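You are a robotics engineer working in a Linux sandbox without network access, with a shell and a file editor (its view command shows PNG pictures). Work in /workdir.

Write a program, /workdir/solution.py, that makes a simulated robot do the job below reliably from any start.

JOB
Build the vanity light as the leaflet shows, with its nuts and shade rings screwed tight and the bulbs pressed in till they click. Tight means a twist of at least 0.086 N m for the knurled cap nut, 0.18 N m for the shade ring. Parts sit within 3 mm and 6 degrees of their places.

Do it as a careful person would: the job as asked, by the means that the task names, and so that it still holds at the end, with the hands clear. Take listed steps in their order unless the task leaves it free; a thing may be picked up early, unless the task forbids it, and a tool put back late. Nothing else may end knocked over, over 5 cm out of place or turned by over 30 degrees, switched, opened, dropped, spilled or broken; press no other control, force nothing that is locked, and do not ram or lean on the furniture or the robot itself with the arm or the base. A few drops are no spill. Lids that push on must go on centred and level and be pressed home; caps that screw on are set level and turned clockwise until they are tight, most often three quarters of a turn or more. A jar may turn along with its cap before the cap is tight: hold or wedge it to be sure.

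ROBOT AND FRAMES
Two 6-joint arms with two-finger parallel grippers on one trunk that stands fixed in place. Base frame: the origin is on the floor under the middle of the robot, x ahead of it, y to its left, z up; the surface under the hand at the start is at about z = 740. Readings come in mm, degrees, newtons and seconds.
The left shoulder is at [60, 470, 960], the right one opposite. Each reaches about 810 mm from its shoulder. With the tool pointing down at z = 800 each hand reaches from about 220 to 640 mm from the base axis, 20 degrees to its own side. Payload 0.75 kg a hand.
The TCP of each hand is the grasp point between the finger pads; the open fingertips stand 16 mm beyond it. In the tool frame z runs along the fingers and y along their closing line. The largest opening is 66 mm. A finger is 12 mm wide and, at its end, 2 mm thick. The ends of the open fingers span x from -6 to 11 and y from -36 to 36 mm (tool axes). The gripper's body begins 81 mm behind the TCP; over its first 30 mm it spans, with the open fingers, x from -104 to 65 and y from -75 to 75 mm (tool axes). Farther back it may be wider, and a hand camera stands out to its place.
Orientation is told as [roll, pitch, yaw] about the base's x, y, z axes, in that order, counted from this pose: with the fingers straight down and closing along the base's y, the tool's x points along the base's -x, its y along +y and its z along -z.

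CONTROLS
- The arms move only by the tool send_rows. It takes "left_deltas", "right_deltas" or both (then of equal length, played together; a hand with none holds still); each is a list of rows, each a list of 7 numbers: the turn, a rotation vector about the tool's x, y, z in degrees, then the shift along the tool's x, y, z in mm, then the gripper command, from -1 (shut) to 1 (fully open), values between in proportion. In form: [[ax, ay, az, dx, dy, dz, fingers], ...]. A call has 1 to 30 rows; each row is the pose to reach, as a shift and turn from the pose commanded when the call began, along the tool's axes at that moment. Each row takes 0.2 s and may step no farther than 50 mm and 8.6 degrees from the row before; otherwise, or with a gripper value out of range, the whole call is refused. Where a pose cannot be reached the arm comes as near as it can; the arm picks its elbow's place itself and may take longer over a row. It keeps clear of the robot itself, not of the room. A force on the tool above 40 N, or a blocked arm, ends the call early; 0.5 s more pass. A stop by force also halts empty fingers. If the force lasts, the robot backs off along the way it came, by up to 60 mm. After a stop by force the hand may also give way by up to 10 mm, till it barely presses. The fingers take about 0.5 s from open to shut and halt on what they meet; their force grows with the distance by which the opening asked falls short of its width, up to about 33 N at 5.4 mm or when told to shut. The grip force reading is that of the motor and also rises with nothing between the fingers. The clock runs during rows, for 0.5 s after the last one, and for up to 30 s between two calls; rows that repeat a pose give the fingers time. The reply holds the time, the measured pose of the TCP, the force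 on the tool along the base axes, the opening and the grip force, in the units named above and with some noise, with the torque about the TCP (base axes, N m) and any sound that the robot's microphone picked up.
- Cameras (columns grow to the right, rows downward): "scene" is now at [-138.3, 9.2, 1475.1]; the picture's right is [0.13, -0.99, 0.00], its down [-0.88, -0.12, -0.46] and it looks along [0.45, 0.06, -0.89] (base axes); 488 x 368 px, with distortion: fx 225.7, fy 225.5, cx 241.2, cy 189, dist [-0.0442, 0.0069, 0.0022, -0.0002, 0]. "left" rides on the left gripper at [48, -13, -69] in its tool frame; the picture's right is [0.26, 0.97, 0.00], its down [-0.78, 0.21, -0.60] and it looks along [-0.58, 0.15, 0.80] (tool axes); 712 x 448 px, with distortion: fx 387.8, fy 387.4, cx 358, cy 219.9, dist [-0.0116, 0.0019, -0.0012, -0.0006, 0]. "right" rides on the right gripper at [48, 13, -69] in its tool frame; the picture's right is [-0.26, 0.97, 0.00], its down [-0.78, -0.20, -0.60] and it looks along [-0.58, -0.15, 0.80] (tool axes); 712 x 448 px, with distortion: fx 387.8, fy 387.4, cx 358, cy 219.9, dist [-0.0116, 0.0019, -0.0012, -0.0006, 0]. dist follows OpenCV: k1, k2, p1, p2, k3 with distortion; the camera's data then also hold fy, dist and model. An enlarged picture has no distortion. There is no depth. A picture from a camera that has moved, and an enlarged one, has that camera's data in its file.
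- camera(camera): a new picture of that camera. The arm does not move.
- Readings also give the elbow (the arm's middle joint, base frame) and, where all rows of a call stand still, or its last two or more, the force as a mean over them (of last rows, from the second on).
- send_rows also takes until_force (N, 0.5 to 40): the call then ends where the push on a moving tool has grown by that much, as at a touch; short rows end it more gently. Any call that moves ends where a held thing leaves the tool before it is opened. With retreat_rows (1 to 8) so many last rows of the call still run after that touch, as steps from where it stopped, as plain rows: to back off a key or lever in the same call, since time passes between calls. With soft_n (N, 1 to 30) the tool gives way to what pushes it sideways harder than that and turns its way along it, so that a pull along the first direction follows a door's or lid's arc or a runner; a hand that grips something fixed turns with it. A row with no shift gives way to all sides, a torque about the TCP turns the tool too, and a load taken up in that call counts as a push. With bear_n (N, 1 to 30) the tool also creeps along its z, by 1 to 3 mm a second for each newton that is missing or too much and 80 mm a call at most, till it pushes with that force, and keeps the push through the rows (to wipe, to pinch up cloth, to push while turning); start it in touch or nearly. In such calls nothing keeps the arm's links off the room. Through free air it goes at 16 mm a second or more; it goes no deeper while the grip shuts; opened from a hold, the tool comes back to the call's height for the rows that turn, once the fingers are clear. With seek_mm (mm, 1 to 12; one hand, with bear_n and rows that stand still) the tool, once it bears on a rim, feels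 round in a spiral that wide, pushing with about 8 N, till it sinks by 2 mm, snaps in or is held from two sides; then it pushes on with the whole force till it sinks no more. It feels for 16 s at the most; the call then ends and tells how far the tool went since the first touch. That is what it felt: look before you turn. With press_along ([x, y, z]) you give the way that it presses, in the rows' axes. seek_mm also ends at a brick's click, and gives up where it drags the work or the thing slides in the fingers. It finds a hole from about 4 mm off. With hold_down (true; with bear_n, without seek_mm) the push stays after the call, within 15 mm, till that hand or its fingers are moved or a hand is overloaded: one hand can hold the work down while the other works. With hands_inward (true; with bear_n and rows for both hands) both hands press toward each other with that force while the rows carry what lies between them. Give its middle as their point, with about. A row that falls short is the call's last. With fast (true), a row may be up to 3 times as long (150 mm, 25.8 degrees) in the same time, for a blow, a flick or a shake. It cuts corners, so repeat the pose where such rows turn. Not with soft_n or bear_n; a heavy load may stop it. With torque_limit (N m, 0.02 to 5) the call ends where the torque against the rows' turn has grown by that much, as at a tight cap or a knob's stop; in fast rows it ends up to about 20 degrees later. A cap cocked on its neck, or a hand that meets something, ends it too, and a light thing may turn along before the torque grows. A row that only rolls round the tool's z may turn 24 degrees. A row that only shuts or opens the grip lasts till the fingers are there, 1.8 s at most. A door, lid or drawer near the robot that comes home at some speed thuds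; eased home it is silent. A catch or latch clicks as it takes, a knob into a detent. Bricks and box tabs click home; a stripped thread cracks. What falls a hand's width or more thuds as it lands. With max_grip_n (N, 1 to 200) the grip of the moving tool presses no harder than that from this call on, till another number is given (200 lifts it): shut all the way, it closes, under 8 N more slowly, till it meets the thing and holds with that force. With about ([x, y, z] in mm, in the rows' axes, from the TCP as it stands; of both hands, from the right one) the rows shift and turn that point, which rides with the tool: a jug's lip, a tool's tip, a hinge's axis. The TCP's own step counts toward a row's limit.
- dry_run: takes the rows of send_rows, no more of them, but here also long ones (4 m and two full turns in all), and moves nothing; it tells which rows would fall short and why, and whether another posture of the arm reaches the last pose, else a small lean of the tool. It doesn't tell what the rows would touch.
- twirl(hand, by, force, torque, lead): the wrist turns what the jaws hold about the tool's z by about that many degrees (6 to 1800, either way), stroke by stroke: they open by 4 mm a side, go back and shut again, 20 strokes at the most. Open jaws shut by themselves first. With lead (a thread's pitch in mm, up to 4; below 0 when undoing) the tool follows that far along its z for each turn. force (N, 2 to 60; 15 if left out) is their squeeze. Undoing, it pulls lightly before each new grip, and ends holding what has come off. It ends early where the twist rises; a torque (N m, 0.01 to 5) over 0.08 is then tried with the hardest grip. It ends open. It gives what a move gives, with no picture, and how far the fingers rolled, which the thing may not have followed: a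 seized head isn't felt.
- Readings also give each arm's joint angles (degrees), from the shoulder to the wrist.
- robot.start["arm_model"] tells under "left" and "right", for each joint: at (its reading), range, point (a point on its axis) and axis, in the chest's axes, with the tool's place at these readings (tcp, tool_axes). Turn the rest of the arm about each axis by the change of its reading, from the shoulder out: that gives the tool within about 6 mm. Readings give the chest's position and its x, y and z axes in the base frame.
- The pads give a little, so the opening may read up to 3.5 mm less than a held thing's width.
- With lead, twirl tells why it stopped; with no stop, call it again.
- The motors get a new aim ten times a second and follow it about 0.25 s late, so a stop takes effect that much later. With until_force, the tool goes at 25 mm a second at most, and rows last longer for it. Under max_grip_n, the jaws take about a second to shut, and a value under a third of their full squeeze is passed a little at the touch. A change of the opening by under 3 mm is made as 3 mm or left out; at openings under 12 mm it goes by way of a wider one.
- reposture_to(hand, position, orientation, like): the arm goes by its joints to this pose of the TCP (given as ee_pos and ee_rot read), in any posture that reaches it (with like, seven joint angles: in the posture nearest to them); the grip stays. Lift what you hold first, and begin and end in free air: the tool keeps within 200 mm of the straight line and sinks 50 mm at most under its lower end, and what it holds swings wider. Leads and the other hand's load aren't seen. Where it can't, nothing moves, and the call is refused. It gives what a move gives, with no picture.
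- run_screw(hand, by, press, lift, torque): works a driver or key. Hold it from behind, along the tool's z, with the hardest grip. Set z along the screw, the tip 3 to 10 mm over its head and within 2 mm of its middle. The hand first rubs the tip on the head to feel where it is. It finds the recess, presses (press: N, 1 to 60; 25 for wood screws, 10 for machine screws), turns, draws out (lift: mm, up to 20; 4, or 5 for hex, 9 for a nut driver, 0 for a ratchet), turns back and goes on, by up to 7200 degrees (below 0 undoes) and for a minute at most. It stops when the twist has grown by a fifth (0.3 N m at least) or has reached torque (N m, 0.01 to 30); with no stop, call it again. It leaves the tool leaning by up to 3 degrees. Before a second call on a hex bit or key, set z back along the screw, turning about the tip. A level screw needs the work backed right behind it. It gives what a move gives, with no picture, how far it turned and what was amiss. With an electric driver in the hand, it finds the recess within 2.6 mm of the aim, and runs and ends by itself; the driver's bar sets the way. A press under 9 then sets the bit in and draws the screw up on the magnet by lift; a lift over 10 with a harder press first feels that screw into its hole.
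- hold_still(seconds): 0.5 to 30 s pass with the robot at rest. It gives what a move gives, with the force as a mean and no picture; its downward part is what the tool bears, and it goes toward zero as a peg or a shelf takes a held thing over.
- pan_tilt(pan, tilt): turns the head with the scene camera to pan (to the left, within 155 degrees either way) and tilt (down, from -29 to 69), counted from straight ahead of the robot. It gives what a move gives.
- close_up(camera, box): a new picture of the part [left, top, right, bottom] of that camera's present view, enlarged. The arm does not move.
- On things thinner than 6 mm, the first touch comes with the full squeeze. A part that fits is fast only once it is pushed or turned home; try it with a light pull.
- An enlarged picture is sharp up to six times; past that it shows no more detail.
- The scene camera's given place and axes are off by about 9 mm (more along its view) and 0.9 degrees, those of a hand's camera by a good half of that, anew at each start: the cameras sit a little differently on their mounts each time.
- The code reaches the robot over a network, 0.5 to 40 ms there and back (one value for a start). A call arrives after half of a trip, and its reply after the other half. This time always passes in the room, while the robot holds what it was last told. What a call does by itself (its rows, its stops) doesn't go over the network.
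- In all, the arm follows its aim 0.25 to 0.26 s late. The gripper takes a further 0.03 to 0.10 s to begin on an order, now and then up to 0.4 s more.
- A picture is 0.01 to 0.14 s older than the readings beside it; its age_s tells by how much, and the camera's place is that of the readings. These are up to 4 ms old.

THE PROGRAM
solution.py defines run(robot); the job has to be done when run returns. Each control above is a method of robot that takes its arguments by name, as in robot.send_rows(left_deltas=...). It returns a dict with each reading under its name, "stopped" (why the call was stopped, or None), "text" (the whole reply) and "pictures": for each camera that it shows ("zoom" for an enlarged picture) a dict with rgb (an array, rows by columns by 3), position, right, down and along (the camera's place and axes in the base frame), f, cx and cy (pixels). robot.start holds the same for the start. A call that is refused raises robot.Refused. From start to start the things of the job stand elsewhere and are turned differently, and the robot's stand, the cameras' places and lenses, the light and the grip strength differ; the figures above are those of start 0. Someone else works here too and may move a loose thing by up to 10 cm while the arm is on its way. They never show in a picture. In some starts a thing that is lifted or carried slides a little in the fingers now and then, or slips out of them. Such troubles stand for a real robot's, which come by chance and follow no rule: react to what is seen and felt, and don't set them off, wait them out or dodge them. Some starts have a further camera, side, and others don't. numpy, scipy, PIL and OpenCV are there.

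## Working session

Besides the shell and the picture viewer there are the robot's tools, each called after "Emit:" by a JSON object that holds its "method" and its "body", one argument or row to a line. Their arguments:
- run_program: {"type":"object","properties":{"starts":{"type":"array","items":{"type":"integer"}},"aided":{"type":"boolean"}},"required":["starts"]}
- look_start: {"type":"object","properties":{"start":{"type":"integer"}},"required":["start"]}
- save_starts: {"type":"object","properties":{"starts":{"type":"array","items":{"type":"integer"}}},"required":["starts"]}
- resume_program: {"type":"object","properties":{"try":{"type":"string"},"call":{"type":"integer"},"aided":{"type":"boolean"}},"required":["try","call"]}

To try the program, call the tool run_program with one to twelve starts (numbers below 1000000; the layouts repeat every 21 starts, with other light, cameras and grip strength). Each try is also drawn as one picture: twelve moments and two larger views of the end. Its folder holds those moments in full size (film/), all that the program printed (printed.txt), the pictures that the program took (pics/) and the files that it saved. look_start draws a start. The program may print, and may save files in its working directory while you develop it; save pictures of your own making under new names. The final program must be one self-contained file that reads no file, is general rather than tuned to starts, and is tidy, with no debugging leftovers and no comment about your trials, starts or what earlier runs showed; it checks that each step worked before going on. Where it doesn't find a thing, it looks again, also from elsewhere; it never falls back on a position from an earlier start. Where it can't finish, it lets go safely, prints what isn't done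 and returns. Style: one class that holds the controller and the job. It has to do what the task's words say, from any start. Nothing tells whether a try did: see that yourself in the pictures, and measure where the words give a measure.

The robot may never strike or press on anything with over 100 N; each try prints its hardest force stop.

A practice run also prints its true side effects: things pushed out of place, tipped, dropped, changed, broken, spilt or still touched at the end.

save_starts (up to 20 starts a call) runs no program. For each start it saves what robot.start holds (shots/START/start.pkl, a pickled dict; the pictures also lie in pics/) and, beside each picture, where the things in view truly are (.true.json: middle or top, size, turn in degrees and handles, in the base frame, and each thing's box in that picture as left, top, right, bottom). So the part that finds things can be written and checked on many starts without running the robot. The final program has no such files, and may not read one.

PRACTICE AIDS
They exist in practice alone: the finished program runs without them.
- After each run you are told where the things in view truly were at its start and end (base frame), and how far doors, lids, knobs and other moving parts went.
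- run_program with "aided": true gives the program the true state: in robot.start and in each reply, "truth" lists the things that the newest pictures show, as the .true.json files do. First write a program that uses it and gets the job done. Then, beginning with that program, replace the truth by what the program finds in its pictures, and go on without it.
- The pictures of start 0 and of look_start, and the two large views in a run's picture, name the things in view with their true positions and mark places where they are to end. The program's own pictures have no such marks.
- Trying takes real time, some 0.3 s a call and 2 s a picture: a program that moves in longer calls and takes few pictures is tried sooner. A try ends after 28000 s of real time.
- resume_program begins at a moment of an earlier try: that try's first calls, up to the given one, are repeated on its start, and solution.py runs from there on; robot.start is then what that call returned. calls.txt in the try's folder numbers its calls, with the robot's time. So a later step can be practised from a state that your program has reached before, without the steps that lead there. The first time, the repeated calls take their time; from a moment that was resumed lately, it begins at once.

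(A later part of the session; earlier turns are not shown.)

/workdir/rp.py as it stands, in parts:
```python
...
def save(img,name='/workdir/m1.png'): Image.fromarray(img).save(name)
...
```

```bash
cd /workdir; cmp solution.py old/final_032.py && echo same; rm -f m1.png m2.png; python3 - <<'EOF'
import glob,os,json,numpy as np
from PIL import Image,ImageDraw
def mont(files,cols,w,h,out):
    M=Image.new('RGB',(cols*w,((len(files)+cols-1)//cols)*h))
    for k,(n,f) in enumerate(files):
        im=Image.open(f).convert('RGB'); im.thumbnail((w,h)); ImageDraw.Draw(im).text((4,4),n,fill=(255,255,0)); M.paste(im,(k%cols*w,k//cols*h))
    M.save(out)
ds=sorted(glob.glob('runs/033_start*'))
mont([(d[-3:],sorted(glob.glob(d+'/film/*.png'))[-1]) for d in ds],4,488,368,'m1.png')
d='runs/033_start229'
C=[l.split() for l in open(d+'/calls.txt')]
P=sorted(glob.glob(d+'/pics/*.png'),key=lambda f:int(os.path.basename(f).split('_')[0]))
cam=[c for c in C if len(c)>3 and c[3] in('camera','close_up')]
print(len(P),len(cam),[os.path.basename(p) for p in P[:5]],[os.path.basename(p) for p in P[-3:]])
print([(c[0],c[1],c[3]) for c in cam if 170<float(c[1])<265])
EOF
```

```text
same
1026 1023 ['000_scene.png', '000_left.png', '000_right.png', '006_left.png', '007_zoom.png'] ['1513_zoom.png', '1514_zoom.png', '1515_zoom.png']
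[('119', '180.4', 'camera'), ('121', '182.3', 'camera'), ('122', '182.4', 'close_up'), ('123', '182.4', 'close_up'), ('124', '182.5', 'close_up'), ('126', '185.9', 'camera'), ('127', '185.9', 'close_up'), ('128', '186.0', 'close_up'), ('129', '186.0', 'close_up'), ('131', '189.2', 'camera'), ('132', '189.3', 'close_up'), ('133', '189.3', 'close_up'), ('134', '189.4', 'close_up'), ('136', '221.2', 'camera'), ('138', '223.2', 'camera'), ('139', '223.2', 'close_up'), ('140', '223.3', 'close_up'), ('141', '223.3', 'close_up'), ('143', '226.7', 'camera'), ('144', '226.8', 'close_up'), ('145', '226.8', 'close_up'), ('146', '226.9', 'close_up'), ('148', '230.2', 'camera'), ('149', '230.3', 'close_up'), ('150', '230.3', 'close_up'), ('151', '230.4', 'close_up'), ('153', '262.2', 'camera'), ('155', '264.2', 'camera'), ('156', '264.2', 'close_up'), ('157', '264.3', 'close_up'), ('158', '264.3', 'close_up')]
```

View /workdir/m1.png

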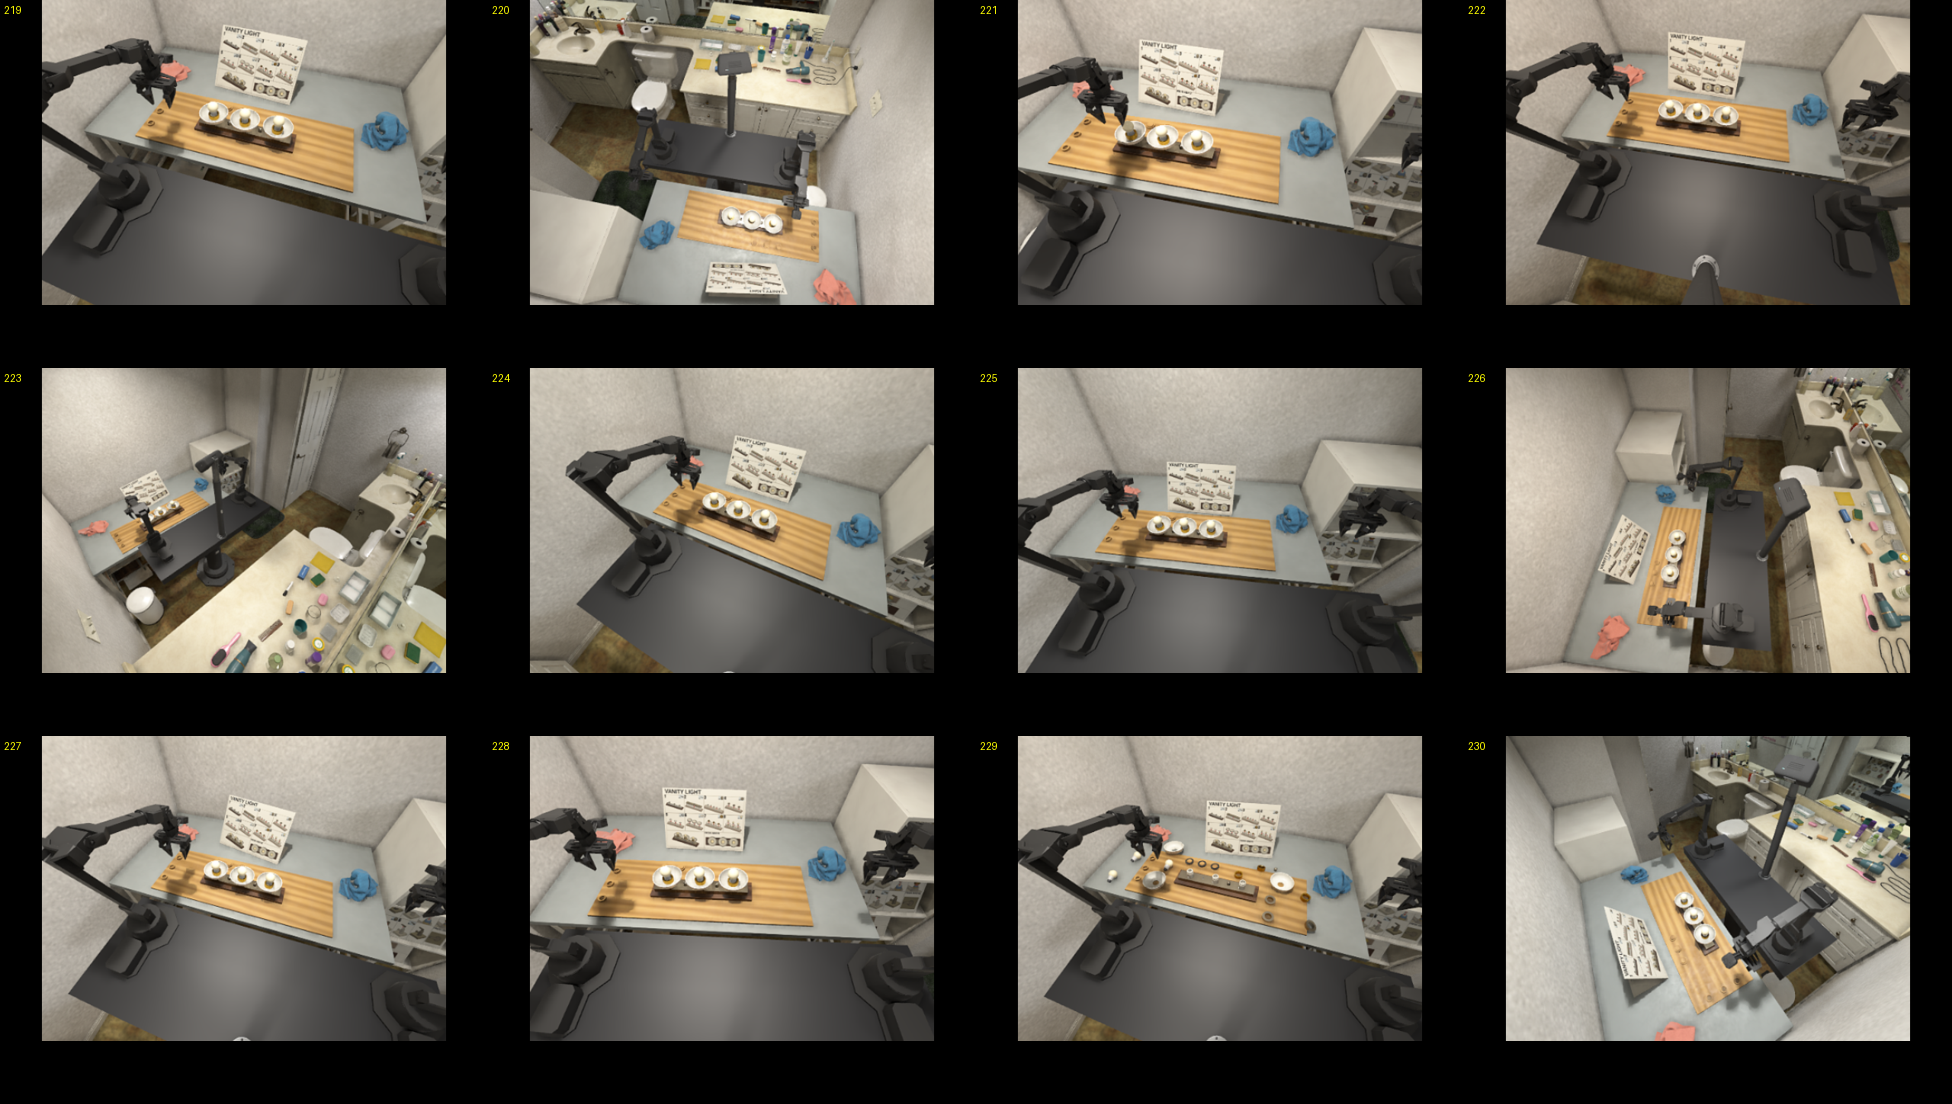

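View /workdir/runs/033_start229/film.png

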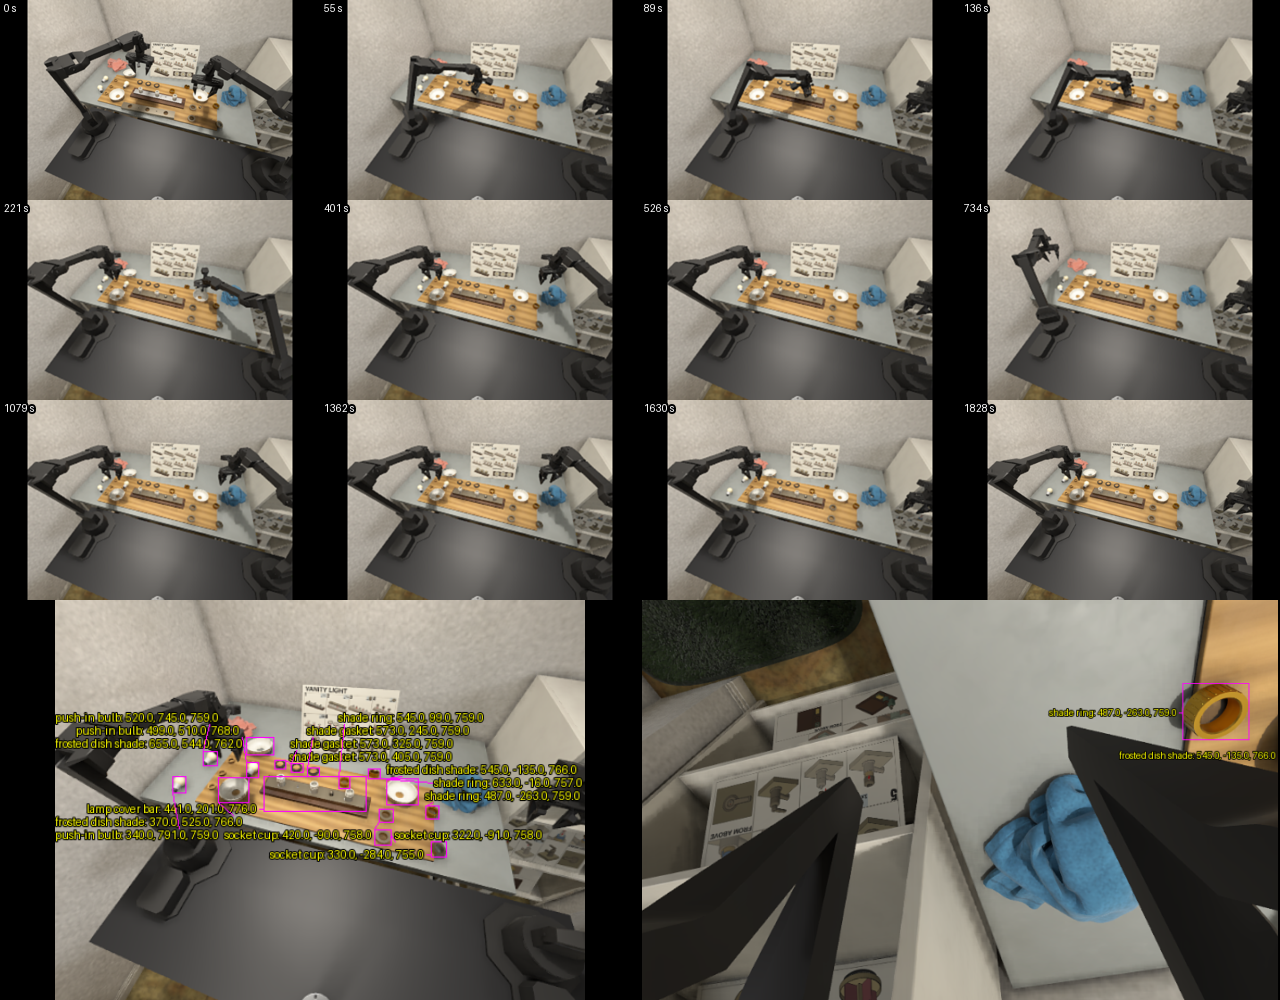

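```bash
cd /workdir; rm -f m2.png; python3 - <<'EOF'
import glob,os,json,numpy as np
from PIL import Image,ImageDraw
d='runs/033_start229'
C=[l.split() for l in open(d+'/calls.txt')]
P=sorted(glob.glob(d+'/pics/*.png'),key=lambda f:int(os.path.basename(f).split('_')[0]))[3:]
cam=[c for c in C if len(c)>3 and c[3] in('camera','close_up')]
F={int(c[0]):p for c,p in zip(cam,P)}
M=Image.new('RGB',(2*712,2*448))
for k,n in enumerate((119,136,153,121)):
    im=Image.open(F[n]).convert('RGB'); ImageDraw.Draw(im).text((4,4),f'{n} {os.path.basename(F[n])}',fill=(255,0,0)); M.paste(im,(k%2*712,k//2*448))
M.save('m2.png'); print(F[119],F[136],F[153])
EOF
grep -c . runs/033_start229/printed.txt
```

```text
runs/033_start229/pics/142_right.png runs/033_start229/pics/160_right.png runs/033_start229/pics/178_right.png
21
```

View /workdir/m2.png

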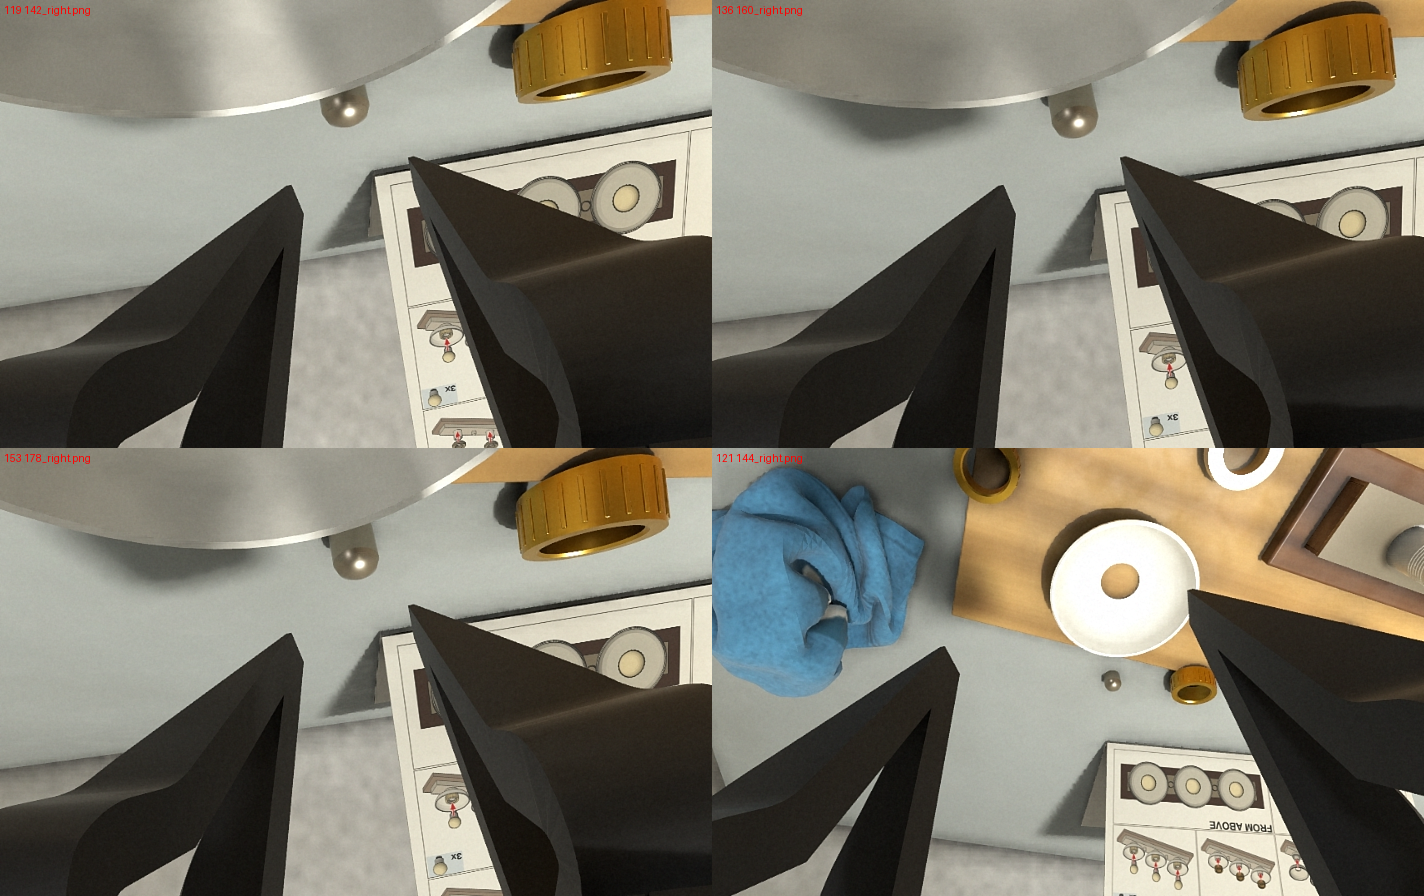

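```bash
cd /workdir; for r in runs/03[23]_start*; do cmp -s solution.py $r/solution.py || echo "DIFFERS $r"; done; echo "built: $(grep -l 'is built' runs/03[23]_*/printed.txt | wc -l)"; echo "slips: $(cat runs/03[23]_*/printed.txt | grep -c 'slipped out') in $(grep -l 'slipped out' runs/03[23]_*/printed.txt | wc -l) tries"; echo "no click: $(cat runs/03[23]_*/printed.txt | grep -c 'no click was heard')"
```

```text
built: 23
slips: 13 in 10 tries
no click: 0
```

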